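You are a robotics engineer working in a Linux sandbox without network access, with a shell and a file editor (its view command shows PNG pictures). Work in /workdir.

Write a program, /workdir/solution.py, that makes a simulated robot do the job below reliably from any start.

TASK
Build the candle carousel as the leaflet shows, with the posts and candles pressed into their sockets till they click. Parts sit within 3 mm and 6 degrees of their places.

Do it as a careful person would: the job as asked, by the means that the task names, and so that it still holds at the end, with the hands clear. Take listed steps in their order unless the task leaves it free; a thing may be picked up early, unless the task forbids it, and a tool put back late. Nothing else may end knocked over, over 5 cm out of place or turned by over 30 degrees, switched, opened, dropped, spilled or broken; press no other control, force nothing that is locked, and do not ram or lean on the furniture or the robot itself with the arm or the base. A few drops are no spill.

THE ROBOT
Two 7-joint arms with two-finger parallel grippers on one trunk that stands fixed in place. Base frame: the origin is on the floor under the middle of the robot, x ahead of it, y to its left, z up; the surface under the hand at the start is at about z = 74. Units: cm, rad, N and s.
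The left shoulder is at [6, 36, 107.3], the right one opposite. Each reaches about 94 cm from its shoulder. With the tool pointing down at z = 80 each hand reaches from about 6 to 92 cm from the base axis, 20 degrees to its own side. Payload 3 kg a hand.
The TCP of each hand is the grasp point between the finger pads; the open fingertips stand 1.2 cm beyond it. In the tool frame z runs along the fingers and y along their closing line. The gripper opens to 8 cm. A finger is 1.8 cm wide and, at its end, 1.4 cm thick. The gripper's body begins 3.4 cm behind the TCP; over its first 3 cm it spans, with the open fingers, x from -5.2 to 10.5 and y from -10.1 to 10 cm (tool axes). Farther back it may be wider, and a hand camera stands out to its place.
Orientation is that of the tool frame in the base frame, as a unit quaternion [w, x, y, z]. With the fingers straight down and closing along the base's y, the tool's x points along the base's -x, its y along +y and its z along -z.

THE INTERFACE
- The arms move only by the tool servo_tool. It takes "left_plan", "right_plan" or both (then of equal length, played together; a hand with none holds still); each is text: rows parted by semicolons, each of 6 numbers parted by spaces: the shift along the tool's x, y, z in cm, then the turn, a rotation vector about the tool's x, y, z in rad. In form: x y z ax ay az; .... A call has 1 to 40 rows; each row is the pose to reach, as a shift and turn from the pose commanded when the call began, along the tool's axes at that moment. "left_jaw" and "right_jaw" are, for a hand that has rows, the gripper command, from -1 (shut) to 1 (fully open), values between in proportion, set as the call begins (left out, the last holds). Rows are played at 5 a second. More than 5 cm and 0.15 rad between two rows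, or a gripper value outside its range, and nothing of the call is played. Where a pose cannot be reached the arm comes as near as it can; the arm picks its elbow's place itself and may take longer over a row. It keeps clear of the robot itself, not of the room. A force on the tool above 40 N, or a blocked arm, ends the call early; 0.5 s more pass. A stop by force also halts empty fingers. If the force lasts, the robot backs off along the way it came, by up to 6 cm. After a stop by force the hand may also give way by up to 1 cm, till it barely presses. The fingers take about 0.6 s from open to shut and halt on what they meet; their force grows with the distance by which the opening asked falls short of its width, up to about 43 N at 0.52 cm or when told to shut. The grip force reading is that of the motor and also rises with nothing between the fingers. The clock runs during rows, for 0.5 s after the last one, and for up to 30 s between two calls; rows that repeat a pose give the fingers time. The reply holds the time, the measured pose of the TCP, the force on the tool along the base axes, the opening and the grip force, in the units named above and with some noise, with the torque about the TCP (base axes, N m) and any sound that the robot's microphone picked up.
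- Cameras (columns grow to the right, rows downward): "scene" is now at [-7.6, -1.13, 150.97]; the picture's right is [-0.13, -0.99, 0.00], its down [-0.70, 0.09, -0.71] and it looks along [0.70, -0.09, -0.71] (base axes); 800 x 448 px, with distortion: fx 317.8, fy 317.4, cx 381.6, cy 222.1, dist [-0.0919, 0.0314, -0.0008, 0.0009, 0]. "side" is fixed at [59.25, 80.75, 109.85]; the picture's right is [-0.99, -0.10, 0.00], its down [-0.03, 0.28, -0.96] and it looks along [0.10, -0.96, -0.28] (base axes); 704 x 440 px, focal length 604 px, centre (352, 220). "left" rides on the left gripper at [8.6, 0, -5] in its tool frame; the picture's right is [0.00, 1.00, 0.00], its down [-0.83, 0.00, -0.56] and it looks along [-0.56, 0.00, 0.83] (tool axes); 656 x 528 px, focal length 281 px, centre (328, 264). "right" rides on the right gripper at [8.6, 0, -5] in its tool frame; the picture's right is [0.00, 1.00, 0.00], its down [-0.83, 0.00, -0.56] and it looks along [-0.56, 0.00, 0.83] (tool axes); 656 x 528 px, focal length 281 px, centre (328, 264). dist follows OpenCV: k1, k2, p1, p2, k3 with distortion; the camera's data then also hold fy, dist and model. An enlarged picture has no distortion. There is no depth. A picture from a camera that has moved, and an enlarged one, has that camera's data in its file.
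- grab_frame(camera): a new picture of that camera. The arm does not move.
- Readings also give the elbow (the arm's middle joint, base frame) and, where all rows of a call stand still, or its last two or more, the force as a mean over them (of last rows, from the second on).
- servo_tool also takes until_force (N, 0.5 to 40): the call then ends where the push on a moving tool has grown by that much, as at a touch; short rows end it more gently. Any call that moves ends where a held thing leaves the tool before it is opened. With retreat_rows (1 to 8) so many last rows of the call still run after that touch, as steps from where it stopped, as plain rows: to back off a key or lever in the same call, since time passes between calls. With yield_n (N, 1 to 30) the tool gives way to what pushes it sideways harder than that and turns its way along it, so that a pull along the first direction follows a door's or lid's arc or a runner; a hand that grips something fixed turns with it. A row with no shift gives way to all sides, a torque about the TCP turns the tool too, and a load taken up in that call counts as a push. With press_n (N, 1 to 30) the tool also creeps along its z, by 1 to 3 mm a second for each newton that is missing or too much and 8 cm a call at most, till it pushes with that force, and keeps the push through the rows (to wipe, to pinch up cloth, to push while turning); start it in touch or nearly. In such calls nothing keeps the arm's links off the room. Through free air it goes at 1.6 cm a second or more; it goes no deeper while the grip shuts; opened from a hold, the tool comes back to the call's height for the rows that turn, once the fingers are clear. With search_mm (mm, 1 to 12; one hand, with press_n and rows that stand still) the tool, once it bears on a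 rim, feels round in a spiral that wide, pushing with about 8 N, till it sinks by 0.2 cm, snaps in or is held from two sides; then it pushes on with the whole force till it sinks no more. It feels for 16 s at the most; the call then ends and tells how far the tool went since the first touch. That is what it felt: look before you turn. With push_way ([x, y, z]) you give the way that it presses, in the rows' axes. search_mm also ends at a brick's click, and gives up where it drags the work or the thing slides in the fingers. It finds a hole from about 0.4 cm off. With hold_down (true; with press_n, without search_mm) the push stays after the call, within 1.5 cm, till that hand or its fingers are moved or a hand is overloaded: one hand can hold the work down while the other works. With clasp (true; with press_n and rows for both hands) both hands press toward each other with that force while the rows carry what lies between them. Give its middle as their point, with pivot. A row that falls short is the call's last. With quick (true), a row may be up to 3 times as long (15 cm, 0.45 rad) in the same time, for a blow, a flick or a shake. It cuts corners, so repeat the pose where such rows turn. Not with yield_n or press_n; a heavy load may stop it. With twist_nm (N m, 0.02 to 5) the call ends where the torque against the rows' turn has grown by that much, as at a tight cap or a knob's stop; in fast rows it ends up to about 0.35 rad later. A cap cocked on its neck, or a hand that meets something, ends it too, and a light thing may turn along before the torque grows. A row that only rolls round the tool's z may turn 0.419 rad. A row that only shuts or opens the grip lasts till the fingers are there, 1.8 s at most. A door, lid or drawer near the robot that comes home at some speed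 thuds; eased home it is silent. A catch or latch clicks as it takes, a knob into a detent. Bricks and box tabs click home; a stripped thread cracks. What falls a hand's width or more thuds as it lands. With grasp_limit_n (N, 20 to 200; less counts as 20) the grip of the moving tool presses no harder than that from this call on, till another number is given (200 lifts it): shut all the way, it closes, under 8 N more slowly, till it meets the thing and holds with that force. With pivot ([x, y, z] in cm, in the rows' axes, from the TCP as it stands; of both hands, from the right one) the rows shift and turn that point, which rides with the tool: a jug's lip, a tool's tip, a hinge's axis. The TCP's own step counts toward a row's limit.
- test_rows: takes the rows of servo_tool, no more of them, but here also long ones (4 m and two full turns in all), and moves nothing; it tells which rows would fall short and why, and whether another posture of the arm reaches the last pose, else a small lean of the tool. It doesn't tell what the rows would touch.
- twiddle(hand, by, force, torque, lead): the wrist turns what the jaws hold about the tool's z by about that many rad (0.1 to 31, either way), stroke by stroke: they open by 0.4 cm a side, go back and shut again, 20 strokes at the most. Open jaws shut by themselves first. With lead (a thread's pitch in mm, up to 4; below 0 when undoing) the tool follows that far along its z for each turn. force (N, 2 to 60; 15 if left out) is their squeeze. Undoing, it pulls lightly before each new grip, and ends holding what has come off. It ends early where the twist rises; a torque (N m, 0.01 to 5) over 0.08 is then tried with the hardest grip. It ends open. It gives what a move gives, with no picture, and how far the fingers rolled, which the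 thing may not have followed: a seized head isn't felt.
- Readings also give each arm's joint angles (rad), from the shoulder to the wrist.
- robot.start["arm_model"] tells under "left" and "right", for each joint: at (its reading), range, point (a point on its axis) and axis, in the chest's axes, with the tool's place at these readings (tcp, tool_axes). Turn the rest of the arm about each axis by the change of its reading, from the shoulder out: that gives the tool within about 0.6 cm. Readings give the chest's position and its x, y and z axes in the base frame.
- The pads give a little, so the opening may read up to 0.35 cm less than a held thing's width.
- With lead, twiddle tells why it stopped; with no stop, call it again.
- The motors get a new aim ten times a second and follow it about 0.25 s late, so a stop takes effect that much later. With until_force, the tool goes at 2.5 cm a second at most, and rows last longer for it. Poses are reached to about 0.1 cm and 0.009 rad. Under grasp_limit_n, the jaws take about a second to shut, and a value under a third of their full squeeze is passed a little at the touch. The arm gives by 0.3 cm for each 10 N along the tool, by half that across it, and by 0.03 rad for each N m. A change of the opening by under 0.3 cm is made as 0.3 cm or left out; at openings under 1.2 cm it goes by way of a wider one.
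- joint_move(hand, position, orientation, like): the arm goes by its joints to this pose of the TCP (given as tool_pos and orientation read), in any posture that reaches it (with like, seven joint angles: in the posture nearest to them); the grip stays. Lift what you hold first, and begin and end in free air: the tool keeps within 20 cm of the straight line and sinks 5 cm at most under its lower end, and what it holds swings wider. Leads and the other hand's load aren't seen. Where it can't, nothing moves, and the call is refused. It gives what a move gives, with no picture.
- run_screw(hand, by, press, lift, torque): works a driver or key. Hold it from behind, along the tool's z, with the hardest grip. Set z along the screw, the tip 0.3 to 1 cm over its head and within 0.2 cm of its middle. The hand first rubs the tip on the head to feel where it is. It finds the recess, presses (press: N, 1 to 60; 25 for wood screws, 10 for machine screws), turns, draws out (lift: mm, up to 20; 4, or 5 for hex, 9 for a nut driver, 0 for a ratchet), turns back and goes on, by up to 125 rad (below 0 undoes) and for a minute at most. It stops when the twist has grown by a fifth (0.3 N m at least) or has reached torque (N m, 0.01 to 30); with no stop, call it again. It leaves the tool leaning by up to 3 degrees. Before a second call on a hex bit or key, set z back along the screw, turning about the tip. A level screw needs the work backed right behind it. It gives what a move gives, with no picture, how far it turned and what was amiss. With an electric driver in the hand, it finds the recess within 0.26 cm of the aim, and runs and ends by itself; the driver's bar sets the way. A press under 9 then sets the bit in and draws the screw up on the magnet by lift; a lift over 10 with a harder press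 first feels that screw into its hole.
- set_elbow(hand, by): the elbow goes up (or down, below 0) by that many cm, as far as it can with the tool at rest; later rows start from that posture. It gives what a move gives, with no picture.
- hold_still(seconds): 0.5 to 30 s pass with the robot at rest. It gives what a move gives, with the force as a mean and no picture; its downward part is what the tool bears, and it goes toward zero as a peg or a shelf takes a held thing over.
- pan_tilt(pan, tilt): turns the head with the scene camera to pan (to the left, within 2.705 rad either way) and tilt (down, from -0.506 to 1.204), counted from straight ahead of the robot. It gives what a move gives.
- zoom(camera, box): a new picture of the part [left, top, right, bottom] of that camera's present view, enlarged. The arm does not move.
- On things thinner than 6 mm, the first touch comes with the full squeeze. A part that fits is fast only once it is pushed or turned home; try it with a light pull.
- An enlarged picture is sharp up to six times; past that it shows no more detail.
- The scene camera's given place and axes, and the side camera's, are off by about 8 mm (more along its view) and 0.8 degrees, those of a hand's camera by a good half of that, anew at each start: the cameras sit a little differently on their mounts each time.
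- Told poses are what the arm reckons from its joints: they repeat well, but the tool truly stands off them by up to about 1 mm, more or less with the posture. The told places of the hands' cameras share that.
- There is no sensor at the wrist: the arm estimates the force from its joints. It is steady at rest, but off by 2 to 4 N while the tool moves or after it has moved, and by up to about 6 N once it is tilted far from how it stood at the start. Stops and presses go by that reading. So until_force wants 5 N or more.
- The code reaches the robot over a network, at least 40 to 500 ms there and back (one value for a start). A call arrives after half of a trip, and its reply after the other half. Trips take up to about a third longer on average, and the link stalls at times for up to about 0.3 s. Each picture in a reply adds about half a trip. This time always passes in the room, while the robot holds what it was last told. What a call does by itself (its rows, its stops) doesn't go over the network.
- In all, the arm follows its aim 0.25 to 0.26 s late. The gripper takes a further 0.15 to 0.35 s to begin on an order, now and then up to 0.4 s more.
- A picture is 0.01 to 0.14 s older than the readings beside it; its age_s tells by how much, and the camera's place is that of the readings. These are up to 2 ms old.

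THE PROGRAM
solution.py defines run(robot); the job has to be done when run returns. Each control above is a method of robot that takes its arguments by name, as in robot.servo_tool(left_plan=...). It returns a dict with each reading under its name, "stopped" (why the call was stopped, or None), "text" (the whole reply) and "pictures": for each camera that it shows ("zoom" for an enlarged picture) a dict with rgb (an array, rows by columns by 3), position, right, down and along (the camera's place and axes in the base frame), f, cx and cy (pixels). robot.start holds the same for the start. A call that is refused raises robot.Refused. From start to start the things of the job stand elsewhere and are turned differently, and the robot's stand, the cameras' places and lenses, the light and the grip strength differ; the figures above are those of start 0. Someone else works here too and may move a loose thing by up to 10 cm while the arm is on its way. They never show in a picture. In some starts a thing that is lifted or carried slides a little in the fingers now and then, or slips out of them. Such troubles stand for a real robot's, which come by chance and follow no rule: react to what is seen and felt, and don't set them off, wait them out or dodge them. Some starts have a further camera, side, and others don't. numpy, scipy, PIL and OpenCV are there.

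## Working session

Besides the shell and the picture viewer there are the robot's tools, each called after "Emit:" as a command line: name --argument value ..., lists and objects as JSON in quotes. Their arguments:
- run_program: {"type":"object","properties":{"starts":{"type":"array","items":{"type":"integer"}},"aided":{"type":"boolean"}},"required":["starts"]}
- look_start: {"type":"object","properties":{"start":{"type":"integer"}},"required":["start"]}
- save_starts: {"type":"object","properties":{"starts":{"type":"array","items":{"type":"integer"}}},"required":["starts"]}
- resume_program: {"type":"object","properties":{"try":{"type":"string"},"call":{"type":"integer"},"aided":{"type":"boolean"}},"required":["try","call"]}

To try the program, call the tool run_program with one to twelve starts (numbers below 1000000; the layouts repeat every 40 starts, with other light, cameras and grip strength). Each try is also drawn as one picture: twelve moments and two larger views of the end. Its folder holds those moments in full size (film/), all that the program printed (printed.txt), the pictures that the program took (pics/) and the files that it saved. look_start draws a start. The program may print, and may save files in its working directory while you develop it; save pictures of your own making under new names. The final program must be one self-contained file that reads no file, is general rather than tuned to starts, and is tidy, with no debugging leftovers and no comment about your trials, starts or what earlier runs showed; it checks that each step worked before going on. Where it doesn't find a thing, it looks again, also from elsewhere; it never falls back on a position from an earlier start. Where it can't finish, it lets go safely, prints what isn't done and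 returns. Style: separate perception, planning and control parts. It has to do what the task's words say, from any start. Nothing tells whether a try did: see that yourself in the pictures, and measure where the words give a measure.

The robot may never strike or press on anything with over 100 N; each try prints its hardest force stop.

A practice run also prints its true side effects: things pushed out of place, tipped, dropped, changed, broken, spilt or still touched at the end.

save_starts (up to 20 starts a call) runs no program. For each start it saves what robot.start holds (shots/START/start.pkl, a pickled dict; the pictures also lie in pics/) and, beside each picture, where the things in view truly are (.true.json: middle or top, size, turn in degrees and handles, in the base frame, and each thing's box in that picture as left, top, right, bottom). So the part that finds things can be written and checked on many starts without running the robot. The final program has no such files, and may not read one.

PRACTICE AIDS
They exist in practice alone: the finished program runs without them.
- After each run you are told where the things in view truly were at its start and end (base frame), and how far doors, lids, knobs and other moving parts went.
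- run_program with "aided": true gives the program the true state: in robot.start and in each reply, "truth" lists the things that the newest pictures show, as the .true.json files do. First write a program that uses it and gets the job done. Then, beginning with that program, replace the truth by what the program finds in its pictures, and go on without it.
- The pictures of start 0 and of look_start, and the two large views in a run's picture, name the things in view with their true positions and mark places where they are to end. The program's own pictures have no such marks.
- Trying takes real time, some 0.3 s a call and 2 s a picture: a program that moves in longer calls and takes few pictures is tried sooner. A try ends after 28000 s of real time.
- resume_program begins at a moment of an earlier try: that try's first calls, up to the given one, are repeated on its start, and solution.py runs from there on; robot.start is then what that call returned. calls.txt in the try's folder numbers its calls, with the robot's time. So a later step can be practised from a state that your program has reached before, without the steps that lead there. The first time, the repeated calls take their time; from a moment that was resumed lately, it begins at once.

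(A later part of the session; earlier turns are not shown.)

```bash
cd /workdir/dev/src; cat e_world.py f_kin.py
```

```text
SEEN, WELL_SEEN, CLEARLY_SEEN = 0.55, 0.82, 0.88    # shares of a thing's outline that are found


class Part(Thing):
    """One part of the kit. Its host is the rack or the part that it sits in, if any."""

    def __init__(self, kind, at, host=None):
        super().__init__(kind.shape, at)
        self.kind, self.host = kind, host
        self.seat, self.held = None, False
        self.pressed, self.clicked = False, False
        self.slot = at if host else None    # where it sat in its rack

    @property
    def stands_free(self):
        """Whether it stands upright on the bare table."""
        return not self.host and not self.held and lean_of(self.at) < 2 * DEG


class Seat:
    """A place in the carousel. Its guides are the things that a part is lined up with."""

    def __init__(self, kind, host, local):
        self.kind, self.host, self.local = kind, host, local
        self.guides = [host] if isinstance(host, Part) else []

    @property
    def at(self):
        return self.host.at @ self.local

    def nearest(self, at):
        """Of the poses that fill the seat equally well, the one nearest to this pose."""
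        yaw = yaw_of(inv(self.at) @ at)
        spare = wrap(yaw, self.kind.period) if self.kind.period else 0.0
        return self.at @ flat(0, 0, 0, yaw - spare)

    def error(self, at):
        """How far a part at this pose is off to the side, too high, leaning and turned."""
        offset = inv(self.nearest(at)) @ at
        return math.hypot(*offset[:2, 3]), offset[2, 3], lean_of(offset), yaw_of(offset)

    def holds(self, at, any_turn=False):
        side, height, lean, turn = self.error(at)
        return max(side, abs(height)) < 0.27 and max(lean, 0 if any_turn else abs(turn)) < 5 * DEG

    def is_entered(self, at):
        """Whether a part at this pose only needs pushing home."""
        side, height, lean, turn = self.error(at)
        return (side < 0.45 and -0.5 < height < self.kind.entry - 0.2
                and max(lean, abs(turn)) < 9 * DEG)


class TenonSeat(Seat):
    """The crossbar's place, on the shoulders of the two posts."""

    def __init__(self, posts):
        super().__init__(CROSSBAR, posts[0], None)
        self.guides = posts

    @property
    def at(self):
        a, b = (post.point(0, 0, SHOULDER + 1.2) for post in self.guides)
        return flat(*((a + b) / 2 - 1.2 * EZ), math.atan2(*(b - a)[1::-1]))


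class SpindleSeat(Seat):
    """The spindle's place, in the turntable's hub and through the crossbar's middle hole."""

    def __init__(self, turntable, crossbar):
        super().__init__(SPINDLE, turntable, flat(0, 0, SPINDLE_FOOT))
        self.guides = [crossbar]

    @property
    def at(self):
        foot, crossbar = (self.host.at @ self.local)[:3, 3], self.guides[0]
        upright = flat(*foot, yaw_of(crossbar.at))
        return turned(upright, swing(EZ, crossbar.point(0, 0, 1.2) - foot), foot)


def leaflet(world):
    """The seats of the carousel, step by step as the leaflet has them."""
    base, turntable, crossbar, spindle = (world.of_kind(kind)[0]
                                          for kind in (BASE, TURNTABLE, CROSSBAR, SPINDLE))
    return [[Seat(TURNTABLE, base, flat(0, 0, PIN_COLLAR))],
            [Seat(TREE, turntable, flat(*at, 0.7)) for at in TREE_PLACES],
            [Seat(POST, base, flat(*at, SOCKET_FLOOR)) for at in POST_PLACES],
            [Seat(CANDLE, base, flat(*at, SOCKET_FLOOR)) for at in CANDLE_PLACES],
            [TenonSeat(world.of_kind(POST))],
            [SpindleSeat(turntable, crossbar)],
            [Seat(VANE, spindle, place) for place in VANE_PLACES]]


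class World:
    """Where the racks and the parts are, as far as the pictures have shown."""

    def __init__(self):
        self.racks, self.parts = [], []
        self.stages = []    # the leaflet's steps, each a list of seats

    def of_kind(self, kind):
        return [part for part in self.parts if part.kind is kind]

    def things(self, *left_out):
        return [thing for thing in self.racks + self.parts if thing not in left_out]

    def open_stages(self):
        """The free seats of each step of the leaflet that is not done."""
        taken = [part.seat for part in self.parts]
        stages = ([seat for seat in stage if seat not in taken] for stage in self.stages)
        return [seats for seats in stages if seats]

    def spares(self, kind):
        """The parts of a kind that are not built in, in the order in which they are best taken:
        stray ones first, and of the vanes the hardest to reach while all seats are still free."""
        far_first = -1 if kind is VANE else 1
        return sorted((part for part in self.of_kind(kind) if not part.seat),
                      key=lambda part: (part.host in self.racks, far_first * part.middle[0]))

    def homes(self, part):
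        """The poses at which a lost part may still sit, or may have dropped into a hole."""
        holes = [part.slot] * (part.slot is not None)
        holes += [seat.nearest(part.at) for seats in self.open_stages()[:1] for seat in seats
                  if seat.kind is part.kind]
        return [part.at] * bool(part.host) + [at for at in holes
                                              if math.dist(at[:2, 3], part.at[:2, 3]) < 3]

    def bare_places(self):
        """Places on the table, one cm apart, that no known thing stands on."""
        places = grid(*WORK_AREA, 1.0)
        feet = [[0, 0, 0], *(point for thing in self.things() for point in thing.cloud
                             if point[2] < TABLE + 0.5)]
        return places[cKDTree(feet).query(places + TABLE * EZ)[0] > 0.9]

    def family(self, thing):
        """The thing and all that it carries."""
        return [thing, *(member for part in self.parts if part.host is thing
                         for member in self.family(part))]

    def move(self, thing, at):
        change = at @ inv(thing.at)
        for member in self.family(thing):
            member.at = change @ member.at

    def freedom(self, thing, sigmas, frame=None):
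        frame = thing.at if frame is None else frame
        return Freedom(sigmas, *((member, frame) for member in self.family(thing)))

    def on_table(self, thing, shift=0.4, turn=0.05):
        return self.freedom(thing, (shift, shift, 0.04, 0, 0, turn), pose(thing.middle))

    def fit(self, views, things, freedoms, reach=0.4):
        """Fits the things to the views; returns for each how much of its outline was found.

        The first view is the one whose arm will act, so the others yield to it."""
        views = [copy.copy(view) for view in views]
        slack = [Freedom([0.12 if i else 0.04] * 3 + [0.002 if i else 0.001] * 3, (view, view.at))
                 for i, view in enumerate(views)]
        searches = fit_edges(views, things, freedoms + slack, self.things(), reach)
        return [support([s for s in searches if s.thing is thing]) for thing in things]

    def shows(self, views, part):
        """Whether the views bear out a part's pose, as far as other things do not hide it."""
        searches = [EdgeSearch(view, part, self.things(), 0) for view in views]
        searches = [search for search in searches if search.count > 20]
        return not searches or max(search.support() for search in searches) > 0.4

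    def anchor(self, views, *left_out):
        """Corrects the poses of views from afar by the large things that they show."""
        large = [thing for thing in self.racks + self.of_kind(BASE) if thing not in left_out]
        slack = [Freedom([0.15] * 3 + [0.004] * 3, (view, view.at)) for view in views]
        fit_edges(views, large, slack, self.things(*left_out))
        return views

    def fit_at_seat(self, views, part, freedom, seat):
        """Fits a part together with its seat's guides; tells how well the worst of them is seen."""
        base = self.of_kind(BASE)[0]
        freedoms = [freedom, self.on_table(base, 0.15, 0.005)]
        freedoms += [self.freedom(guide, (0.05, 0.05, 0.06, 0.008, 0.008, 0.05))
                     for guide in seat.guides if guide is not base]
        # The vanes that sit in the hub show how it is turned when they hide its holes.
        marks = [vane for vane in self.of_kind(VANE) if vane.host in seat.guides and vane != part]
        found = self.fit(views, [part, *seat.guides, *marks], freedoms)
        return min(found[:1 + len(seat.guides)])

    def fit_loose(self, views, part):
        """Fits a part that lies on the table, even if it has been nudged by a cm or two."""
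        found = self.fit(views, [part], [self.on_table(part)])[0]
        if found < 0.8:
            first = part.at
            turn = 0.3 if part.kind.folds or not part.stands_free else 0.0
            self.move(part, confirm(views, part.kind.things, first, 0.35, 2.4, turn)[1])
            self.fit(views, [part], [self.on_table(part)])
            again = self.fit(views, [part], [self.on_table(part)])[0]
            if again > found + 0.03:
                return again
            self.move(part, first)
        return found

    def best_of(self, part, attempts, enough):
        """Tries fits of a part, each from its own pose, till one is good enough; keeps the best."""
        fits = [(0, part.at)]
        for fit, at in attempts:
            self.move(part, at)
            fits.append((fit(), part.at))
            if fits[-1][0] > enough:
                break
        found, at = max(fits, key=lambda fit: fit[0])
        self.move(part, at)
        return found

    def fit_best(self, views, part, starts, freedom):
        """Fits a part from each of these poses and keeps the best fit, the first if in doubt."""
        fits = []
        for at in starts:
            self.move(part, at)
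            self.fit(views, [part], [freedom()], 0.6)
            if part.kind is SPINDLE:
                find_holes(views, part)
            fits.append((self.fit(views, [part], [freedom()])[0], part.at))
        found, at = max(fits, key=lambda fit: fit[0] + 0.025 * (fit is fits[0]))
        self.move(part, at)
        return found

    def fit_along(self, views, part, starts, freedom):
        """Like fit_best; then tries a poor fit farther along the part, which its sides allow."""
        found, kind = self.fit_best(views, part, starts, freedom), part.kind
        if found < CLEARLY_SEEN:
            either_way = kind.twins is END_OVER_END and not part.held
            starts = [at @ pose(step * kind.long_axis)
                      for at in [part.at] + kind.doubles(part.at) * either_way
                      for step in (0, -0.7, 0.7, -1.4, 1.4, -2.1, 2.1)]
            found = self.fit_best(views, part, starts, freedom)
        return found

    def fit_closely(self, views, part, starts=None):
        """Fits a part that may be a little off in any way."""
        return self.fit_along(views, part, starts or [part.at],
                              lambda: self.freedom(part, [0.3] * 3 + [0.1] * 3, pose(part.middle)))

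    def fit_anywhere(self, views, part):
        """Fits a part that is near its pose but may lie or lean in any way."""
        kind, others = part.kind, self.things(*self.family(part))
        score, at = climb([without(view, others) for view in views], kind, part.at, others)
        starts = [part.at, at] if score > 0.25 else [part.at]
        starts += [double for start in starts for double in kind.doubles(start)]
        found = self.fit_closely(views, part, starts)
        if kind is CROSSBAR and part.at[2, 2] < 0:
            part.at = kind.doubles(part.at)[1]
        return found

    def fit_resting(self, views, part):
        """Fits a part that is about at its place, whichever way it has come to rest."""
        kind, others, guess = part.kind, self.things(*self.family(part)), part.at
        bare = [without(view, others) for view in views]
        place = part.point(*kind.shape.centre) * (1, 1, 0)
        starts = []
        for rest, period in kind.rests:
            poses = [shifted(at, place) for at in all_round(kind.shape, rest, period, 1)]
            at = best_match(bare, kind.things, poses, lattice([EX, EY], 2.4, 0.4), 0.5, others)[1]
            either_way = kind.twins is END_OVER_END and lean_of(at) > 1
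            starts += [at] + kind.doubles(at) * either_way
        found = self.fit_best(views, part, starts, lambda: self.on_table(part, 0.4, 0.1))
        if found < WELL_SEEN and kind is not BASE:
            on_table, part.at = part.at, guess
            anywhere = self.fit_anywhere(views, part)
            if anywhere > found + 0.05:
                return anywhere
            part.at = on_table
        return found

    def fit_in_place(self, views, part):
        """Fits a part that sits in or on something, within its play."""
        if part.kind is SPINDLE and lean_of(part.at) < 10 * DEG:
            find_holes(views, part)
        frame = pose(part.point(*part.kind.grips[0].point))
        play = self.freedom(part, (0.2, 0.2, 0.06, 0.02, 0.02, 0.05), frame)
        return self.fit(views, [part], [play])[0]

    def fit_held(self, views, part, tool):
        """Fits a part in the fingers, even if it has slid or turned between them."""
        def freedom():
            return Freedom((0.3, 0.06, 0.3, 0.012, 0.05, 0.05), (part, tool))

        def swung(at, degrees):
            return turned(at, degrees * DEG * tool[:3, 1], tool[:3, 3])

        before = at = part.at
        found = self.fit_best(views, part, [before], freedom)
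        if found > CLEARLY_SEEN:
            return found
        others = self.things(part)
        bare = [without(view, others) for view in views]
        for most, turn, span, step in ((72, 8, 3, 0.5), (4, 2, 0.6, 0.2)):
            poses = [swung(at, degrees) for degrees in range(-most, most + 1, turn)]
            at = best_match(bare, part.kind.things, poses, lattice(tool[:3, :3].T[::2], span, step),
                            max(step, 0.3), others)[1]
        slid = [swung(shifted(before, -drop * EZ), degrees) for drop in (0, 0.7, 1.4, 2.1)
                for degrees in (0, -10, 10, -20, 20)]
        return self.fit_along(views, part, [part.at, at, *slid[1:]], freedom)

    def fit_retrieved(self, views, part, tool):
        """Fits a part that was picked up as it lay, and may have rolled over in the fingers."""
        def held():
            self.fit_held(views, part, tool)
            return self.fit_closely(views, part)

        rolls = sorted(np.arange(-108, 109, 18) * DEG, key=abs) if part.kind.flats else [0]
        attempts = [(held, part.at @ turned(np.eye(4), roll * EX, part.shape.centre))
                    for roll in rolls]
        attempts.insert(5, (lambda: self.fit_anywhere(views, part), part.at))
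        return self.best_of(part, attempts, WELL_SEEN)

    def lodge(self, part):
        """Works out from a part's pose what it sits in or lies on."""
        part.host = part.seat = None
        spins = len(self.family(part)) > 1    # the turntable and the spindle, once they are laden
        for seat in itertools.chain(*self.open_stages()):
            ready = all(guide.seat or guide.kind is BASE for guide in seat.guides)
            if (seat.kind is part.kind and ready and seat.holds(part.at, spins)
                    and part.clicked == part.kind.clicks):
                part.host, part.seat = seat.host, seat
                return
        cloud = part.cloud
        lowest = cloud[cloud[:, 2].argmin()]
        if lowest[2] > TABLE + 0.45:
            part.host = min(self.things(*self.family(part)),
                            key=lambda thing: cdist([lowest], thing.cloud).min())
            return
        upright = flat(*part.at[:2, 3], TABLE, yaw_of(part.at))
        if np.abs(apply(upright, part.shape.cloud) - cloud).max() < 0.7:
            self.move(part, upright)


def support(searches):
    searches = [search for search in searches if search.count]
    counts = [search.outline.sum() for search in searches]
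    return float(np.dot([search.support() for search in searches], counts)) / max(sum(counts), 1)


def read_table(views_by_hand):
    """Finds the kit in pictures taken from several sides; the first of each hand's pictures is an
    overview. Returns the world, each hand's camera correction, and the names of missing things."""
    world, missing = World(), []
    views = [view for some_views in views_by_hand for view in some_views]
    mounts = [Freedom([0.4] * 3 + [0.01] * 3, *((view, view.at) for view in some_views))
              for some_views in views_by_hand]
    freedoms = mounts + [Freedom([0.04] * 3 + [0.001] * 3, (view, view.at)) for view in views]

    def find(model, period, turns, count, margin):
        bare = world.bare_places()
        places = [at @ flat(0, 0, 0, turn) for lead, *_ in views_by_hand
                  for at in scan(lead, model.shape, flat(0, 0, TABLE), period, bare, count + 2)
                  for turn in turns]
        matches = apart([confirm(views, model.things, at, margin) for at in places], count, 3)
        missing.extend([model.name] * (count - len(matches)))
        return [at for _, at in matches]

    def find_loose(kind, count, margin):
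        for at in find(kind, kind.period, [0], count, margin):
            world.parts.append(Part(kind, at))
            freedoms.append(world.on_table(world.parts[-1], 1.0, 0.1))

    def adjust(reach):
        loose = [part for part in world.parts if not part.host]
        fit_edges(views, loose + world.racks, freedoms, world.parts, reach)

    find_loose(BASE, 1, 0.6)
    adjust(1.5)
    for rack in RACKS:
        for at in find(rack, math.pi, rack.turns, 1, 0.4):
            block = Thing(rack.shape, at)
            world.racks.append(block)
            world.parts += [Part(kind, at @ slot, block) for kind, slot in rack.slots]
            freedoms.append(world.on_table(block))
    adjust(0.8)
    for kind, count in ((CROSSBAR, 1), (TURNTABLE, 1), (TREE, 2)):
        find_loose(kind, count, 0.4)
    adjust(0.8)
    for part in world.parts:
        if support([EdgeSearch(view, part, world.things(), 0)
                    for view in best_views(views, part)]) < 0.4:
            missing.append(part.kind.name)
    if not missing:
        world.stages = leaflet(world)
    return world, [mount.total for mount in mounts], missing


def likely_places(world, views, part):
    """The poses at which the views may show a lost part, standing or lying, the likeliest first."""
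    kind, others = part.kind, world.things(*world.family(part))
    views = [without(view, others) for view in views]
    shifts = grid((-2, 2), (-2, 2), 0.5)
    if kind is not BASE:
        shifts = np.vstack([shifts + height * EZ for height in (0, 1, 2, 3, 4)])
    matches = [best_match(views, kind.things, [at], shifts, 0.5, others)
               for view, (rest, period) in itertools.product(views, kind.rests)
               for at in scan(view, kind.shape, rest, period, grid(*WORK_AREA, 1.0), 4)]
    return [at for score, at in apart(matches, 4, 1.5) if score > 0.15]


def find_holes(views, spindle):
    """Turns the spindle so that its square holes lie on the dark spots of its hub."""
    turns = np.arange(-30, 30, 2) * DEG
    spots = np.array([[apply(spindle.at @ flat(0, 0, 0, turn), place[:3, 3])
                       for place in VANE_PLACES] for turn in turns])
    dark = np.zeros(len(turns))
    for view in views:
        pixels = view.project(spots)[0]
        hidden = ~view.shows(pixels)
        for blocker in (spindle, *view.blockers):
            above = spots.reshape(-1, 3) + 0.1 * spindle.at[:3, 2]
            hidden |= blocker.hides(above, view.eye).reshape(hidden.shape)
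        if not hidden.all():
            light = view.sample(pixels).mean(2)
            dark += np.where(hidden, 0, ramp(-light / np.median(light[~hidden]), -0.8, -0.3)).sum(1)
    if dark.max() > 1:
        turn = turns[sum(np.roll(dark, step) for step in range(-2, 3)).argmax()]
        spindle.at = spindle.at @ flat(0, 0, 0, turn)


# ======================================================================================
# Planning
# ======================================================================================

class Chain:
    """The joints of one arm."""
    PITCH, SWIVEL, ELBOW, ROLL = 1, 2, 3, 6
    STRETCHED = 0.47    # the elbow's reading when the arm is straight
    READY = np.array([0.1, 0.13, 0.08, 1.9, 0.0, 1.1, 0.2])    # fingers down, well in reach

    def __init__(self, model, chest):
        self.zero = np.array(model["at"])
        self.low, self.high = np.array(model["range"]).T
        # An upper arm that leans far back or swivels far tends to flip over at the shoulder.
        self.low[self.PITCH], self.low[self.SWIVEL], self.high[self.SWIVEL] = -0.4, -1.6, 1.6
        self.points = apply(chest, model["point"])
        self.axes = unit(model["axis"]) @ chest[:3, :3].T
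        self.tool = chest @ pose(model["tcp"], np.array(model["tool_axes"]).T)
        self.roll_sign = np.sign(self.axes[self.ROLL] @ self.tool[:3, 2])

    def forward(self, joints):
        """The tool's pose, and a point and the direction of each joint's axis."""
        turn, shift = np.eye(3), np.zeros(3)
        points, axes = np.empty((7, 3)), np.empty((7, 3))
        for i, change in enumerate(joints - self.zero):
            points[i], axes[i] = turn @ self.points[i] + shift, turn @ self.axes[i]
            turn = turn @ rot(self.axes[i] * change)
            shift = points[i] - turn @ self.points[i]
        return pose(shift, turn) @ self.tool, points, axes

    def follow(self, goal, seed):
        """Joint angles near the seed that reach the goal, whatever the limits; None if too far."""
        joints = np.array(seed, float)
        for _ in range(20):
            tool, points, axes = self.forward(joints)
            error = np.r_[(goal[:3, 3] - tool[:3, 3]) / 30,
                          cv2.Rodrigues(goal[:3, :3] @ tool[:3, :3].T)[0].ravel()]
            if np.linalg.norm(error) < 1e-3:
                return joints
            jacobian = np.vstack([np.cross(axes, tool[:3, 3] - points).T / 30, axes.T])
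            step = jacobian.T @ np.linalg.solve(jacobian @ jacobian.T + 1e-4 * np.eye(6), error)
            joints += step * min(1, 0.5 / np.abs(step).max())
            joints[self.ELBOW] = max(joints[self.ELBOW], self.STRETCHED + 0.02)
        return None

    def reach(self, goal, seed):
        """Like follow, but the wrist may roll either way round to get there."""
        seed = np.array(seed, float)
        seed[self.ROLL] += self.roll_sign * yaw_of(inv(self.forward(seed)[0]) @ goal)
        joints = self.follow(goal, seed)
        if joints is not None:
            middle = (self.low[self.ROLL] + self.high[self.ROLL]) / 2
            joints[self.ROLL] = middle + wrap(joints[self.ROLL] - middle)
        return joints

    def can_follow(self, leg, joints):
        """Whether the joints keep clear of their limits all along a leg."""
        for tool in leg.poses(6, 0.3):
            joints = self.follow(tool, joints)
            if self.slack(joints) < 0.2:
                return False
        return True

    def slack(self, joints):
        """How far the joints are from their limits and the arm from being straight."""
        if joints is None:
            return -1.0
        return min((joints - self.low).min(), (self.high - joints).min(),
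                   joints[self.ELBOW] - self.STRETCHED)

    def forearm(self, joints):
        """Points in the forearm and in the wrist, which bulges to one side."""
        tool, points, axes = self.forward(joints)
        elbow, wrist, back = points[3], points[5], apply(tool, -20.7 * EZ)
        line = np.linspace(elbow, wrist, 8)
        bulge = line[-5:] + np.outer((2.5, 4, 5.5, 7, 7.5), self.roll_sign * axes[5])
        return np.vstack([line, bulge, (wrist + back) / 2, back])


class Leg:
    """A straight way of the tool, along which it turns about the vertical and tips evenly."""

    def __init__(self, start, goal, long_way=False):
        self.start, self.goal = start, goal
        self.twist = yaw_of(goal @ inv(start))
        self.tip = rotvec(rot(-self.twist * EZ) @ goal[:3, :3] @ start[:3, :3].T)
        if long_way:
            self.twist -= math.copysign(2 * math.pi, self.twist)
        self.shift = goal[:3, 3] - start[:3, 3]
        self.length = np.linalg.norm(self.shift)
        self.turn = math.hypot(self.twist, np.linalg.norm(self.tip))

    def at(self, share):
        return pose(self.start[:3, 3] + share * self.shift,
                    rot(share * self.twist * EZ) @ rot(share * self.tip) @ self.start[:3, :3])

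    def steps(self, length, turn):
        """How many steps of at most this length and turn it takes."""
        return max(1, math.ceil(self.length / length), math.ceil(self.turn / turn))

    def poses(self, length, turn):
        count = self.steps(length, turn)
        return [self.at((i + 1) / count) for i in range(count)]
```

```bash
cd /workdir/dev/src; cat g_plan.py
```

```text
class Space:
    """The room that one arm has among the things and, if it is given, the other arm."""
    ARM_RADIUS, ARM_MARGIN = 6.0, 3.0
    HAND_BALLS = np.array([(0, -7.5, -6.5), (0, 0, -6.5), (0, 7.5, -6.5), (6.5, 0, -6.5),
                           (0, 0, -2), (0, 0, -14)])

    def __init__(self, chain, things, other_arm=None):
        self.chain, self.other_arm = chain, other_arm
        self.points = np.concatenate([thing.cloud for thing in things])
        self.tree = cKDTree(self.points)

    @staticmethod
    def balls(chain, tool, joints):
        """Middles of balls of the arm's radius that fill the hand and the forearm."""
        return np.vstack([apply(tool, Space.HAND_BALLS), chain.forearm(joints)])

    def hand_room(self, tool, gap):
        """The least distance from the hand to the things, up to a few cm."""
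        shape = hand_shape(round(gap, 1))
        near = apply(inv(tool), self.points)
        near = near[((near > shape.bounds[0] - 4) & (near < shape.bounds[1] + 4)).all(1)]
        return min(solid.distance(near).min(initial=4) for solid in shape.solids)

    def rooms(self, tool, joints, gap, load=None):
        """The same for the hand, the forearm, the load (a cloud of points in the tool frame) and
        the other arm."""
        rooms = np.full(4, 4.0)
        rooms[0] = self.hand_room(tool, gap)
        rooms[1] = self.nearest(self.chain.forearm(joints), 10) - self.ARM_RADIUS
        if load is not None:
            rooms[2] = self.nearest(apply(tool, load), 4)
        if self.other_arm is not None:
            apart_by = cdist(self.balls(self.chain, tool, joints), self.other_arm).min()
            rooms[3] = apart_by - 2 * self.ARM_RADIUS - self.ARM_MARGIN
        return rooms

    def room(self, tool, joints, gap, load=None):
        return self.rooms(tool, joints, gap, load).min()

    def nearest(self, points, most):
        return min(self.tree.query(points, distance_upper_bound=most)[0].min(), most)


def over_table(tool, gap, load=None):
    """How high the lowest point of the hand and its load is above the table."""
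    points = [solid.tips for solid in hand_shape(round(gap, 1)).solids]
    return apply(tool, np.vstack(points if load is None else [*points, load]))[:, 2].min() - TABLE


def plan_route(space, start, joints, goal, gap, load, margin):
    """Legs that take the tool to the goal, as low as is safe; None if there is no such way."""
    chain = space.chain
    end_joints = chain.reach(goal, joints)
    if end_joints is None:
        return None

    def rooms(tool, angles):
        return np.r_[space.rooms(tool, angles, gap, load), over_table(tool, gap, load)]

    ends = [(end, np.minimum(rooms(end, angles) - 0.2, margin - 0.45))
            for end, angles in ((start, joints), (goal, end_joints))]

    def needed(tool):
        """Near its ends, and straight above them, a route may be as tight as they are."""
        return np.min([least + 0.3 * math.dist(tool[:2, 3], end[:2, 3])
                       + 1.5 * np.linalg.norm(tool[:3, :3] - end[:3, :3])
                       for end, least in ends], axis=0).clip(max=margin)

    def passable(legs, need):
        angles, least_slack = joints, min(0.06, chain.slack(joints) - 0.02)
        for tool in (tool for leg in legs for tool in leg.poses(2.5, 0.2)):
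            angles = chain.follow(tool, angles)
            if chain.slack(angles) < least_slack or (rooms(tool, angles) < need(tool)).any():
                return False
        return True

    def headroom(tool, angles):
        """The height up to which the tool can rise straight from a pose."""
        while tool[2, 3] < CEILING:
            angles = chain.follow(shifted(tool, 1.5 * EZ), angles)
            if chain.slack(angles) < 0.15:
                break
            tool = shifted(tool, 1.5 * EZ)
        return tool[2, 3]

    def at_height(tool, height):
        return shifted(tool, (height - tool[2, 3]) * EZ)

    roll = chain.roll_sign * (end_joints - joints)[chain.ROLL]
    likely = abs(Leg(start, goal).twist + roll) > math.pi
    tops = headroom(start, joints), headroom(goal, end_joints)
    for long_way in (likely, not likely):
        direct = Leg(start, goal, long_way)
        if passable([direct], lambda tool: margin + 1.5):
            return [direct]
        for height in np.arange(min(max(start[2, 3], goal[2, 3]), CEILING - 1), CEILING, 1.5):
            up, over = (at_height(end, np.clip(height, end[2, 3], top))
                        for end, top in zip((start, goal), tops))
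            across = [Leg(up, over, long_way)]
            if height > min(tops):
                summit = at_height(direct.at(0.5), height)
                across = [Leg(up, summit), Leg(summit, over)]
            legs = [leg for leg in (Leg(start, up), *across, Leg(over, goal))
                    if leg.length > 0.01 or leg.turn > 0.001]
            if passable(legs, needed):
                return legs
    return None


CEILING = TABLE + 46
ROOMY, TIGHT = 1.5, 0.7    # how clear of things a route keeps, if it can and at the least
HOVER = 0.7             # how far above its entry a part is lined up
SITE_YAW = -35 * DEG    # the line of the posts, along the left arm's reach
SPINS = np.arange(24) * 15 * DEG
SKEWS = np.array([0, 25, -25, 45, -45]) * DEG
ROLLS = np.array([0, 6, -6, 18, -18]) * DEG
FROM_ABOVE = 6 * EZ
MEETING_PLACES = np.array([(60, 0, 110), (64, 0, 100), (60, 15, 104), (60, -15, 104)])
PARTING = 12.0          # how far the hands draw back from each other round a handover


def stance_cost(space, seed, tool, gap, approach=FROM_ABOVE):
    """How awkward it is to come to a pose straight from this offset; infinite if it can't be."""
    chain = space.chain
    if (tilt_of(tool) > 65 * DEG or abs(tool[2, 1]) > 0.35 or over_table(tool, gap) < 0.1
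            or space.hand_room(tool, gap) < 0.12):
        return math.inf
    joints = chain.reach(tool, seed)
    slack, room = chain.slack(joints), 4.0
    for share in np.linspace(0, 1, max(4, round(np.linalg.norm(approach) / 2))):
        raised = shifted(tool, share * approach)
        joints = chain.follow(raised, joints) if slack > 0 else None
        slack = min(slack, chain.slack(joints))
        if slack < 0.12 or (room := min(room, space.room(raised, joints, gap))) < 0.12:
            return math.inf
    above = min(space.hand_room(shifted(raised, height * EZ), gap) for height in (3, 6, 9))
    return (4 * max(0, 0.5 - slack) + 1.5 * max(0, 1.6 - room) + 0.5 * max(0, 2 - above)
            + 0.1 * abs(joints[chain.ROLL] + 0.3))


class Placing:
    """A way to put a part into a seat: the tool's pose when the part sits there."""

    def __init__(self, cost, seat, tool, goal):
        self.cost, self.seat, self.tool, self.goal = cost, seat, tool, goal


class Picking:
    """A way for a hand to take a part: hold is the tool's pose in the part once it has it, and
    offset a turn of the tool from there while it grasps, which the part follows."""

    def __init__(self, cost, hand, part, grip, hold, offset=np.eye(4)):
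        self.cost, self.hand, self.part, self.grip = cost, hand, part, grip
        self.hold, self.offset = hold, offset
        self.approach = FROM_ABOVE    # where the hand comes from, counted from the grip
        self.placing = None    # how it goes on, if the hand can place the part from this hold
        self.meeting = None    # the part's pose in the air, if it is taken from the other hand

    @property
    def tool(self):
        return self.part.at @ self.hold @ self.offset


def cheapest(plans):
    return min((plan for plan in plans if plan and plan.cost < math.inf),
               key=lambda plan: plan.cost, default=None)


def holds(hand, part, grips):
    """The ways for a hand to hold a part by these grips, the usual first."""
    kind, itself = part.kind, Space(None, [Thing(part.shape, np.eye(4))])
    choices = [(grip, pitch) for grip in grips for pitch in grip.pitches]
    for rank, (grip, pitch) in enumerate(choices):
        for spin in (0, math.pi) if kind.flats else SPINS:
            hold = pose(grip.point, grip.axes @ tool_axes(spin, pitch))
            blind = kind is VANE and grips is kind.grips and spin > 0    # the peg is not seen
            if itself.hand_room(hold, grip.opening) > 0.05:
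                yield Picking(0.4 * rank + 1.5 * blind, hand, part, grip, hold)


def spare_holds(hand, part, space):
    """The ways for a hand to take a part as it lies: across its length, or so far askew that the
    fingers swing it round as they shut."""
    axis, itself = part.at[:3, :3] @ part.kind.long_axis, Space(None, [part])
    heading = math.atan2(axis[1], axis[0])
    for (order, usual), skew in itertools.product(enumerate(part.kind.spares), SKEWS):
        grip, point = usual.askew(skew), part.point(*usual.point)
        swung = [Thing(part.shape, turned(part.at, share * skew * EZ, point)) for share in (0.5, 1)]
        if skew and min(space.nearest(thing.cloud, 1) for thing in swung) < 0.4:
            continue
        for pitch, way, roll in itertools.product(grip.pitches, (0, math.pi), ROLLS):
            axes = rot(roll * axis) @ tool_axes(heading + way + skew, pitch)
            tool = drawn_back(pose(point, axes), 0.7)
            tool = shifted(tool, np.clip(0.12 - over_table(tool, grip.opening), 0, 0.4) * EZ)
            if itself.hand_room(tool, grip.opening) > 0.05:
                hold = inv(swung[-1].at) @ tool
                # A part with flat sides rolls till the fingers lie on two of them.
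                cant = part.kind.flats * wrap(math.atan2(hold[2, 1], hold[1, 1]), 90 * DEG)
                hold = turned(hold, -cant * EX, grip.point)
                cost = 0.6 * order + np.abs([pitch, skew, roll, cant]) @ (1.1, 3, 12, 15)
                yield Picking(cost, hand, part, grip, hold, inv(part.at @ hold) @ tool)


class Planner:
    """Chooses how parts are handled. Its whim, which the job raises after each setback, blurs the
    costs, so that a step which failed is not tried in the same way again."""

    def __init__(self, world, hands):
        self.world, self.hands = world, hands
        self.whim, self.chance = 0.0, np.random.default_rng(0)

    def blur(self):
        return self.whim * self.chance.random()

    def space(self, hand, part):
        return Space(hand.chain, self.world.things(*self.world.family(part)))

    def placing(self, hand, part, hold, gap, seats):
        """The least awkward way to put a part that is held like this into one of the seats."""
        kind, space = part.kind, self.space(hand, part)
        turns = np.arange(kind.folds) * kind.period if kind.folds else SPINS
        goals = [(seat, seat.at @ flat(0, 0, 0, turn)) for seat in seats for turn in turns]
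        approach = (kind.entry + 4) * EZ
        return cheapest(Placing(stance_cost(space, hand.joints, goal @ hold, gap, approach)
                                + self.blur(), seat, goal @ hold, goal) for seat, goal in goals
                        if tilt_of(goal @ hold) < 50 * DEG)

    def with_placing(self, pickings, seats):
        """The cheapest of the pickings once the placing is counted in, or None."""
        best, placings = None, {}
        for plan in sorted(pickings, key=lambda plan: plan.cost):
            if plan.cost >= (best.cost if best else math.inf):
                break
            kind, (x, y) = plan.part.kind, plan.hold[:2, 1]
            spin = wrap(math.atan2(y, x) + 0.01, kind.period) if kind.folds else 0.0
            alike = (plan.hand, plan.grip, round(plan.hold[2, 0], 2), round(spin, 2))
            if alike not in placings:
                placings[alike] = self.placing(plan.hand, plan.part, plan.hold,
                                               plan.grip.opening, seats)
            plan.placing = placings[alike]
            plan.cost += plan.placing.cost if plan.placing else math.inf
            best = cheapest([best, plan])
        return best

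    def picking(self, part, seats):
        """The least awkward way to take a part straight to one of the seats, or None."""
        plans, rolls = [], (0, -4 * DEG, 4 * DEG) if part.kind.flats and part.host else (0,)
        for hand in self.hands:
            space, crossing = self.space(hand, part), -0.03 * hand.sign * part.middle[1]
            for usual, roll in itertools.product(holds(hand, part, part.kind.grips), rolls):
                plan = Picking(usual.cost, hand, part, usual.grip, usual.hold,
                               pose(rotation=rot(roll * EX)))
                plan.cost += (stance_cost(space, hand.joints, plan.tool, plan.grip.opening)
                              + 4 * abs(roll) + crossing + self.blur())
                plans.append(plan)
        return self.with_placing(plans, seats)

    def stances(self, part, count):
        """The few least awkward ways to take a part as it lies: from above or, if it lies under
        something, along the fingers."""
        spaces = {hand: self.space(hand, part) for hand in self.hands}
        options = [plan for hand, space in spaces.items() for plan in spare_holds(hand, part, space)]
        plans = []
        for plan in sorted(options, key=lambda plan: plan.cost):
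            if len(plans) == count and plan.cost > plans[-1].cost:
                break
            tool, hand = plan.tool, plan.hand
            for extra, plan.approach in ((0, FROM_ABOVE), (2, -12 * tool[:3, 2])):
                cost = stance_cost(spaces[hand], hand.joints, tool, plan.grip.opening, plan.approach)
                if cost < math.inf and self.gets_to(plan):
                    plan.cost += cost + extra + self.blur()
                    plans = sorted([*plans, plan], key=lambda plan: plan.cost)[:count]
                    break
        return plans

    def gets_to(self, plan):
        hand = plan.hand
        return plan_route(Space(hand.chain, self.world.things()), hand.tool, hand.joints,
                          shifted(plan.tool, plan.approach), plan.grip.opening, None, TIGHT)

    def rescue(self, part, seats):
        """A way to pick up a fallen part, if possible so that it can be put in its place by this
        hand or by the other."""
        best = None
        for plan in self.stances(part, 16):
            if plan.cost >= (best.cost if best else math.inf):
                break
            task = plan.hand, part, plan.hold, plan.grip.opening, seats
            if not self.placing(*task):
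                taking = self.handover(*task)
                if taking and taking.placing:
                    plan.cost += taking.cost - taking.placing.cost
                else:
                    plan.cost += taking.cost + 3 if taking else 20
            best = cheapest([best, plan])
        return best

    def handover(self, giver, part, held_by, gap, seats):
        """How the other hand can take over a part that the giver holds like this, or None. If it
        can't take it so as to place it, it may take it so as to hand it back."""
        direct = self.meetings(giver, part, held_by, gap, part.kind.grips)
        return (self.with_placing(direct, seats)
                or cheapest(self.meetings(giver, part, held_by, gap, part.kind.relays)))

    def meetings(self, giver, part, held_by, gap, grips):
        """Some ways for the other hand to take the part from the giver by one of these grips."""
        body, plans = Space(None, [Thing(hand_shape(round(gap, 1)), held_by)]), []
        for plan in holds(giver.other, part, grips):
            coming = [drawn_back(plan.hold, way) for way in (0, 2, 4, 8)]
            going = [shifted(plan.hold, way * held_by[:3, 2]) for way in (2, 4, 8)]
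            room = min(body.hand_room(tool, plan.grip.opening) for tool in coming + going)
            if room > 0.2:
                plan.cost += 2 * max(0, 2 - room) + self.blur()
                plans.append(plan)
        space, plans = self.space(giver, part), sorted(plans, key=lambda plan: plan.cost)[:6]
        for plan in plans:
            rated = [(meeting_cost(space, giver, at @ held_by, at @ plan.hold) + self.blur(), at)
                     for at in meeting_poses(giver, held_by, plan.hold)]
            cost, plan.meeting = next(
                ((cost, at) for cost, at in sorted(rated, key=lambda entry: entry[0])
                 if cost < math.inf and in_reach(giver, at @ held_by)
                 and in_reach(giver.other, at @ plan.hold)), (math.inf, None))
            plan.cost += cost
        return plans


def in_reach(hand, goal):
    """Whether a hand gets to a pose from where it is, if nothing stands in its way."""
    return any(hand.chain.can_follow(Leg(hand.tool, goal, long_way), hand.joints)
               for long_way in (False, True))


def meeting_poses(giver, held_by, hold):
    """Poses of a part in mid-air at which each hand comes to it from its own side."""
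    def frame(down, across):
        return np.c_[across, down, np.cross(across, down)]

    across = unit(held_by[:3, 2] - hold[:3, 2])
    down = unit(np.cross(across, np.cross(held_by[:3, 2] + 0.01 * held_by[:3, 0], across)))
    facing = frame(-EZ, -giver.sign * EY) @ frame(down, across).T
    middle = (held_by[:3, 3] + hold[:3, 3]) / 2
    for place, yaw, tip in itertools.product(MEETING_PLACES, (-30, 0, 30), (0, 30, 60, 90)):
        turn = rot(yaw * DEG * EZ) @ rot(-tip * DEG * EY) @ facing
        yield pose(place - turn @ middle, turn)


def meeting_cost(space, giver, giving, taking):
    """How awkward it is for the two hands to meet at these poses; infinite if they can't."""
    cost, forearms = 0, []
    for hand, tool in ((giver, giving), (giver.other, taking)):
        chain = hand.chain
        joints = chain.reach(tool, chain.READY)
        if chain.slack(joints) < 0.25 or over_table(tool, OPEN) < 6:
            return math.inf
        parted = chain.follow(drawn_back(tool, PARTING), joints)
        slack = min(chain.slack(joints), chain.slack(parted))
        forearms.append(chain.forearm(joints))
        if slack < 0.2 or space.hand_room(tool, OPEN) < 3 or space.nearest(forearms[-1], 10) < 9:
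            return math.inf
        cost += 4 * max(0, 0.6 - slack) + 0.5 * tilt_of(tool) + 0.1 * np.ptp(joints - chain.READY)
    return cost if cdist(*forearms).min() > 2 * Space.ARM_RADIUS + 4 else math.inf


def viewpoints(hand, space, target, keys, blockers, other_eye, blur):
    """Poses of the tool from which the hand's camera sees the key points round a target, the best
    first. They look at it from another side than the other hand's camera."""
    eye_now = (hand.tool @ hand.mount)[:3, 3]
    rated = []
    for heading, dip, distance in itertools.product(SPINS, np.array([22, 35, 48]) * DEG,
                                                    (25, 31, 37, 44, 52)):
        sight = rot(heading * EZ) @ rot(dip * EY) @ EX
        eye = target - distance * sight
        if hand.sign * (eye - target)[1] < 4:
            continue
        axes = tool_axes(heading, max(0, 45 * DEG - dip))
        cost = (distance / 12 + math.dist(eye, eye_now) / 40 + blur()
                + 6 * abs(sight @ unit(target - other_eye)) ** 2)
        rated.append((cost, eye, pose(eye - axes @ hand.mount[:3, 3], axes)))
    found = []
    for cost, eye, tool in sorted(rated, key=lambda entry: entry[0]):
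        if len(found) >= 3 and cost > found[2][0]:
            break
        joints = hand.chain.reach(tool, hand.joints)
        if (hand.chain.slack(joints) < 0.25 or over_table(tool, OPEN) < 3
                or space.room(tool, joints, OPEN) < 3):
            continue
        hidden = np.any([blocker.hides(keys, eye) for blocker in blockers], axis=0)
        found = sorted([*found, (cost + 8 * hidden.mean(), tool)], key=lambda entry: entry[0])
    return [tool for _, tool in found[:6]]


def key_points(kind, at):
    """Points on the foot of a part at this pose, and under them where it will enter."""
    cloud = kind.shape.cloud
    foot = cloud[(cloud[:, 2] < kind.shape.bounds[0, 2] + 1.0)
                 & (np.hypot(cloud[:, 0], cloud[:, 1]) < (1 if kind is VANE else 10))]
    if kind is CROSSBAR:
        foot = foot[np.abs(foot[:, 0]) > 6]
    points = apply(at, foot[some(np.arange(len(foot)), 24)])
    return np.vstack([points, points - (HOVER - 0.2) * EZ])


def sweep(base, site):
    """The base at some points of its way to a site."""
    return [Thing(base.shape, at) for at in Leg(base.at, site).poses(3, 9)]


def well_placed(base):
    """Whether both arms reach all of the base's sockets where it stands."""
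    x, y = base.at[:2, 3]
    return x < 70 and -13 < y < 5 and abs(wrap(yaw_of(base.at) - SITE_YAW, math.pi)) < 25 * DEG


def plan_site(world, base):
    """A pose for the base near the robot's middle, and the loose parts that are in its way."""
    yaw = yaw_of(base.at) + wrap(SITE_YAW - yaw_of(base.at), math.pi)
    others = world.things(*world.family(base))
    options = []
    for x, y, _ in grid((65, 68), (-11, 3), 1.0):
        site = flat(x, y, base.at[2, 3], yaw)
        way = cKDTree(np.linspace(base.at[:2, 3], (x, y), 8))
        hit = [thing for thing in others if way.query(thing.cloud[::5, :2])[0].min() < 13.0]
        if all(isinstance(thing, Part) and not thing.host for thing in hit):
            options.append((x + abs(y + 2) / 2 + 6 * len(hit), site, hit))
    if not options:
        raise Trouble("there is no room for the base")
    return min(options, key=lambda option: option[0])[1:]


def plan_slide(hands, world, base, site):
    """The least awkward way to slide the base to the site by one of its wooden sockets."""
    grip, plans = BASE.grips[0], []
    for hand in hands:
        space = Space(hand.chain, world.things(base))
        for end, spin in itertools.product((0, math.pi), SPINS[::2]):
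            hold = flat(0, 0, 0, end) @ pose(grip.point, tool_axes(spin))
            start = hand.chain.reach(base.at @ hold, hand.joints)
            if start is None or hand.chain.slack(hand.chain.follow(site @ hold, start)) < 0.3:
                continue
            cost = sum(stance_cost(space, hand.joints, at @ hold, grip.opening)
                       for at in (base.at, site))
            plans.append(Picking(cost + 0.3 * (1 + math.cos(spin)), hand, base, grip, hold))
    return cheapest(plans)


def free_spots(world, part, rests, keep_clear, views):
    """The nearest few poses on the bare table, well clear of all things, for a part that lies as
    one of the rests does."""
    clouds = [thing.cloud[::4, :2] for thing in (*world.things(part), *keep_clear)]
    tree = cKDTree(np.concatenate(clouds))
    ring = 3.5 * np.c_[np.cos(SIXTHS), np.sin(SIXTHS), 0 * SIXTHS]
    spots = []
    for place, rest in itertools.product(grid((58, 76), WORK_AREA[1], 2.0), rests):
        at = shifted(rest, place - apply(rest, part.shape.middle) * (1, 1, 0))
        outline = apply(at, part.shape.cloud[::15]) * (1, 1, 0) + TABLE * EZ
        if tree.query(outline[:, :2])[0].min() < 4:
            continue
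        around = (outline[:, None] + ring).reshape(-1, 3)
        bare = np.max([view.like(view.project(around)[0], GREY, 2) for view in views], axis=0)
        if bare.min() > 0.5:
            spots.append((-math.dist(place[:2], part.middle[:2]), at))
    return [at for _, at in apart(spots, 6, 4)]


def layings(hand, world, views):
    """Poses of the tool at which the part in its fingers, however it is held, is about to touch
    the table at a free spot."""
    part, space = hand.load, Space(hand.chain, world.things(*world.family(hand.load)))
    load, upright = apply(inv(hand.hold), part.shape.cloud), tilt_of(hand.hold) < 40 * DEG
    for heading in np.array([0, -90, -45, 45, 90]) * hand.sign * DEG:
        tool = pose(rotation=tool_axes(heading))
        axis = (tool @ inv(hand.hold))[:3, :3] @ (EZ if upright else part.kind.long_axis)
        tool = turned(tool, swing(axis, EZ if upright else axis * (1, 1, 0)), np.zeros(3))
        tool = shifted(tool, (0.3 - over_table(tool, hand.grip.opening, load)) * EZ)
        for at in free_spots(world, part, [tool @ inv(hand.hold)], (), views):
            goal = at @ hand.hold
            if stance_cost(space, hand.joints, goal, hand.grip.opening) < 6:
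                yield goal
```

```bash
cd /workdir/dev/src; cat h_control.py
```

```text
# ======================================================================================
# Control
# ======================================================================================

class Trouble(Exception):
    """A step did not go as planned; the job looks again and has another go."""


class Lost(Trouble):
    """A part is not where it was thought to be."""

    def __init__(self, part, how):
        super().__init__(f"the {part.kind.name} {how}")
        self.part = part


class Askew(Trouble):
    """A part sits otherwise in the fingers than was thought, so the step is planned anew."""


class Link:
    """The robot and its newest readings."""

    def __init__(self, robot):
        self.robot, self.readings = robot, robot.start
        self.clicks = 0    # how often something was heard to snap home

    def call(self, name, **arguments):
        try:
            reply = getattr(self.robot, name)(**arguments)
        except self.robot.Refused as refusal:
            raise Trouble(f"{name} was refused: {refusal}") from refusal
        if "left_tool_pos" in reply:
            self.readings = reply
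        sounds = [line for line in reply["text"].splitlines() if line.startswith("heard")]
        self.clicks += any("snap" in sound or "click" in sound for sound in sounds)
        return reply


class Hand:
    """One arm with its gripper and its camera."""
    ROW_LENGTH, ROW_TURN = 4.5, 0.14

    def __init__(self, link, side):
        self.link, self.side = link, side
        self.sign = 1 if side == "left" else -1
        start = link.readings
        chest = pose(start["chest position"], np.array(start["chest axes"]).T)
        self.chain = Chain(start["arm_model"][side], chest)
        self.lens = View(start["pictures"][side])
        self.told_mount = inv(self.tool) @ self.lens.at
        self.fix = np.eye(4)    # the camera's true pose in the frame of its told one
        self.white = 128.0
        self.aim = self.tool    # the pose that the arm was last told, which rows are counted from
        self.other = None
        self.load, self.hold = None, None    # the part in the fingers, and the tool's pose in it
        self.grip = None
        self.least_gap = 0.0    # a reading below this means that the part is lost

    def reading(self, name):
        return self.link.readings[f"{self.side}_{name}"]

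    @property
    def tool(self):
        w, x, y, z = self.reading("orientation")
        return pose(self.reading("tool_pos"), Rotation.from_quat([x, y, z, w]).as_matrix())

    @property
    def joints(self):
        return np.array(self.reading("joint angles"))

    @property
    def gap(self):
        return self.reading("finger_gap")

    @property
    def mount(self):
        return self.told_mount @ self.fix

    @property
    def body(self):
        return Thing(hand_shape(round(self.gap, 1)), self.tool)

    def picture(self, points=None, margin=1.0):
        """A new picture, enlarged to show these points with a margin."""
        if points is None:
            picture = self.link.call("grab_frame", camera=self.side)["pictures"][self.side]
        else:
            self.lens.at = self.tool @ self.mount
            box = self.lens.window(points, margin)
            picture = self.link.call("zoom", camera=self.side, box=box)["pictures"]["zoom"]
        fingers = Thing(hand_shape(round(self.gap, 1), camera=False), self.tool)
        return View(picture, self.fix, self.white, [fingers, self.other.body])

    def play(self, poses, gap=None, **options):
        """Runs the tool through the poses, in as many calls as that takes."""
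        if gap is not None:
            options[f"{self.side}_jaw"] = float(np.clip(2 * gap / OPEN - 1, -1, 1))
        while True:
            back = inv(self.aim)
            rows = [np.r_[(back @ goal)[:3, 3], rotvec(back @ goal)] for goal in poses[:40]]
            rows = list(itertools.takewhile(lambda row: np.linalg.norm(row[3:]) < 2.8, rows))
            options[f"{self.side}_plan"] = "; ".join(
                " ".join(f"{value:.4f}" for value in row) for row in rows)
            reply = self.link.call("servo_tool", **options)
            lag = Leg(poses[len(rows) - 1], self.tool)
            self.aim = self.tool if reply["stopped"] else lag.at(0.3 * (lag.length < 0.35))
            poses = poses[len(rows):]
            self.mind_load("left the tool" in reply["text"])
            self.other.mind_load(False)
            if reply["stopped"] or not poses:
                return reply

    def mind_load(self, gone):
        """Carries the part in the fingers along, and notices when it is gone."""
        if not self.load:
            return
        part = self.load
        part.at = self.tool @ inv(self.hold)
        if gone or self.gap < self.least_gap:
            self.load, part.held = None, False
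            raise Lost(part, "slipped out of the fingers")

    def glide(self, leg, gap=None):
        """Follows a leg through free air, starting and ending gently."""
        for _ in range(2):
            count = leg.steps(self.ROW_LENGTH / 1.5, self.ROW_TURN / 1.5)
            shares = np.arange(1, count + 1) / count
            reply = self.play([leg.at(share * share * (3 - 2 * share)) for share in shares], gap)
            leg = Leg(self.tool, leg.goal)
            if leg.length < 0.5 and leg.turn < 0.04 and not reply["stopped"]:
                return
            self.aim = self.tool
            if reply["stopped"] or leg.length > 3:
                break
        raise Trouble(f"the {self.side} arm fell short of its goal")

    def follow(self, legs, gap=None):
        """Follows a route; the fingers are set once they are clear of where they were."""
        for number, leg in enumerate(legs):
            self.glide(leg, gap if number == min(1, len(legs) - 1) else None)
        if gap is not None and abs(self.gap - gap) > 0.4:
            self.set_gap(gap)

    def feel(self, goal, force, row=0.5):
        """Goes slowly to a pose, unless it meets this force; tells how much of the way is left."""
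        leg = Leg(self.aim, goal)
        reply = self.play(leg.poses(row, 0.04), until_force=force)
        left = (goal[:3, 3] - self.tool[:3, 3]) @ unit(leg.shift)
        if reply["stopped"] and leg.length > 0.1:
            self.aim = leg.at(1 - left / leg.length)
        return left

    def shift(self, way, force, row=0.5):
        return self.feel(shifted(self.aim, way), force, row)

    def wiggle(self, way):
        """Feels round in a small spiral till the part in the fingers sinks along the way."""
        push_way = [float(value) for value in way @ self.aim[:3, :3]]
        self.play([self.aim] * 2, press_n=8, search_mm=3, push_way=push_way)
        self.aim = self.tool

    def press(self, way, force):
        self.set_gap(0)
        self.shift((0.9 + force / 15) * way, force, row=0.15)

    def centre(self, spot):
        """Nudges the tool till, by its readings, the origin of its load is right over a spot."""
        for _ in range(4):
            error = (spot - self.load.at[:3, 3]) * (1, 1, 0)
            if np.linalg.norm(error) < 0.04:
                return
            self.play([shifted(self.aim, 0.8 * error)] * 2)

    def raise_elbow(self):
        """Brings the elbow back up when many turns of the tool have swung it aside."""
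        if abs(self.joints[self.chain.SWIVEL]) > 0.7:
            self.link.call("set_elbow", hand=self.side, by=15)

    def set_gap(self, gap):
        self.play([self.aim] * 4, gap)

    def grasp(self, grip):
        """Shuts the fingers on a part; tells whether they found it as wide as they should."""
        self.set_gap(0)
        if grip.width - grip.give < self.gap < grip.width + 0.12:
            return True
        self.set_gap(grip.opening)
        return False

    def carry(self, part, grip, hold):
        self.load, self.grip, self.hold, part.held = part, grip, hold, True
        self.least_gap = grip.empty

    def ease(self):
        """Asks the shut fingers for little less than the part's width. They hold it as before,
        but do not squeeze it out and throw it if it begins to slip."""
        self.least_gap = self.gap - 0.22
        self.set_gap(self.gap - 0.35)

    def release(self):
        self.load.held, self.load = False, None
        self.set_gap(self.grip.opening)
```

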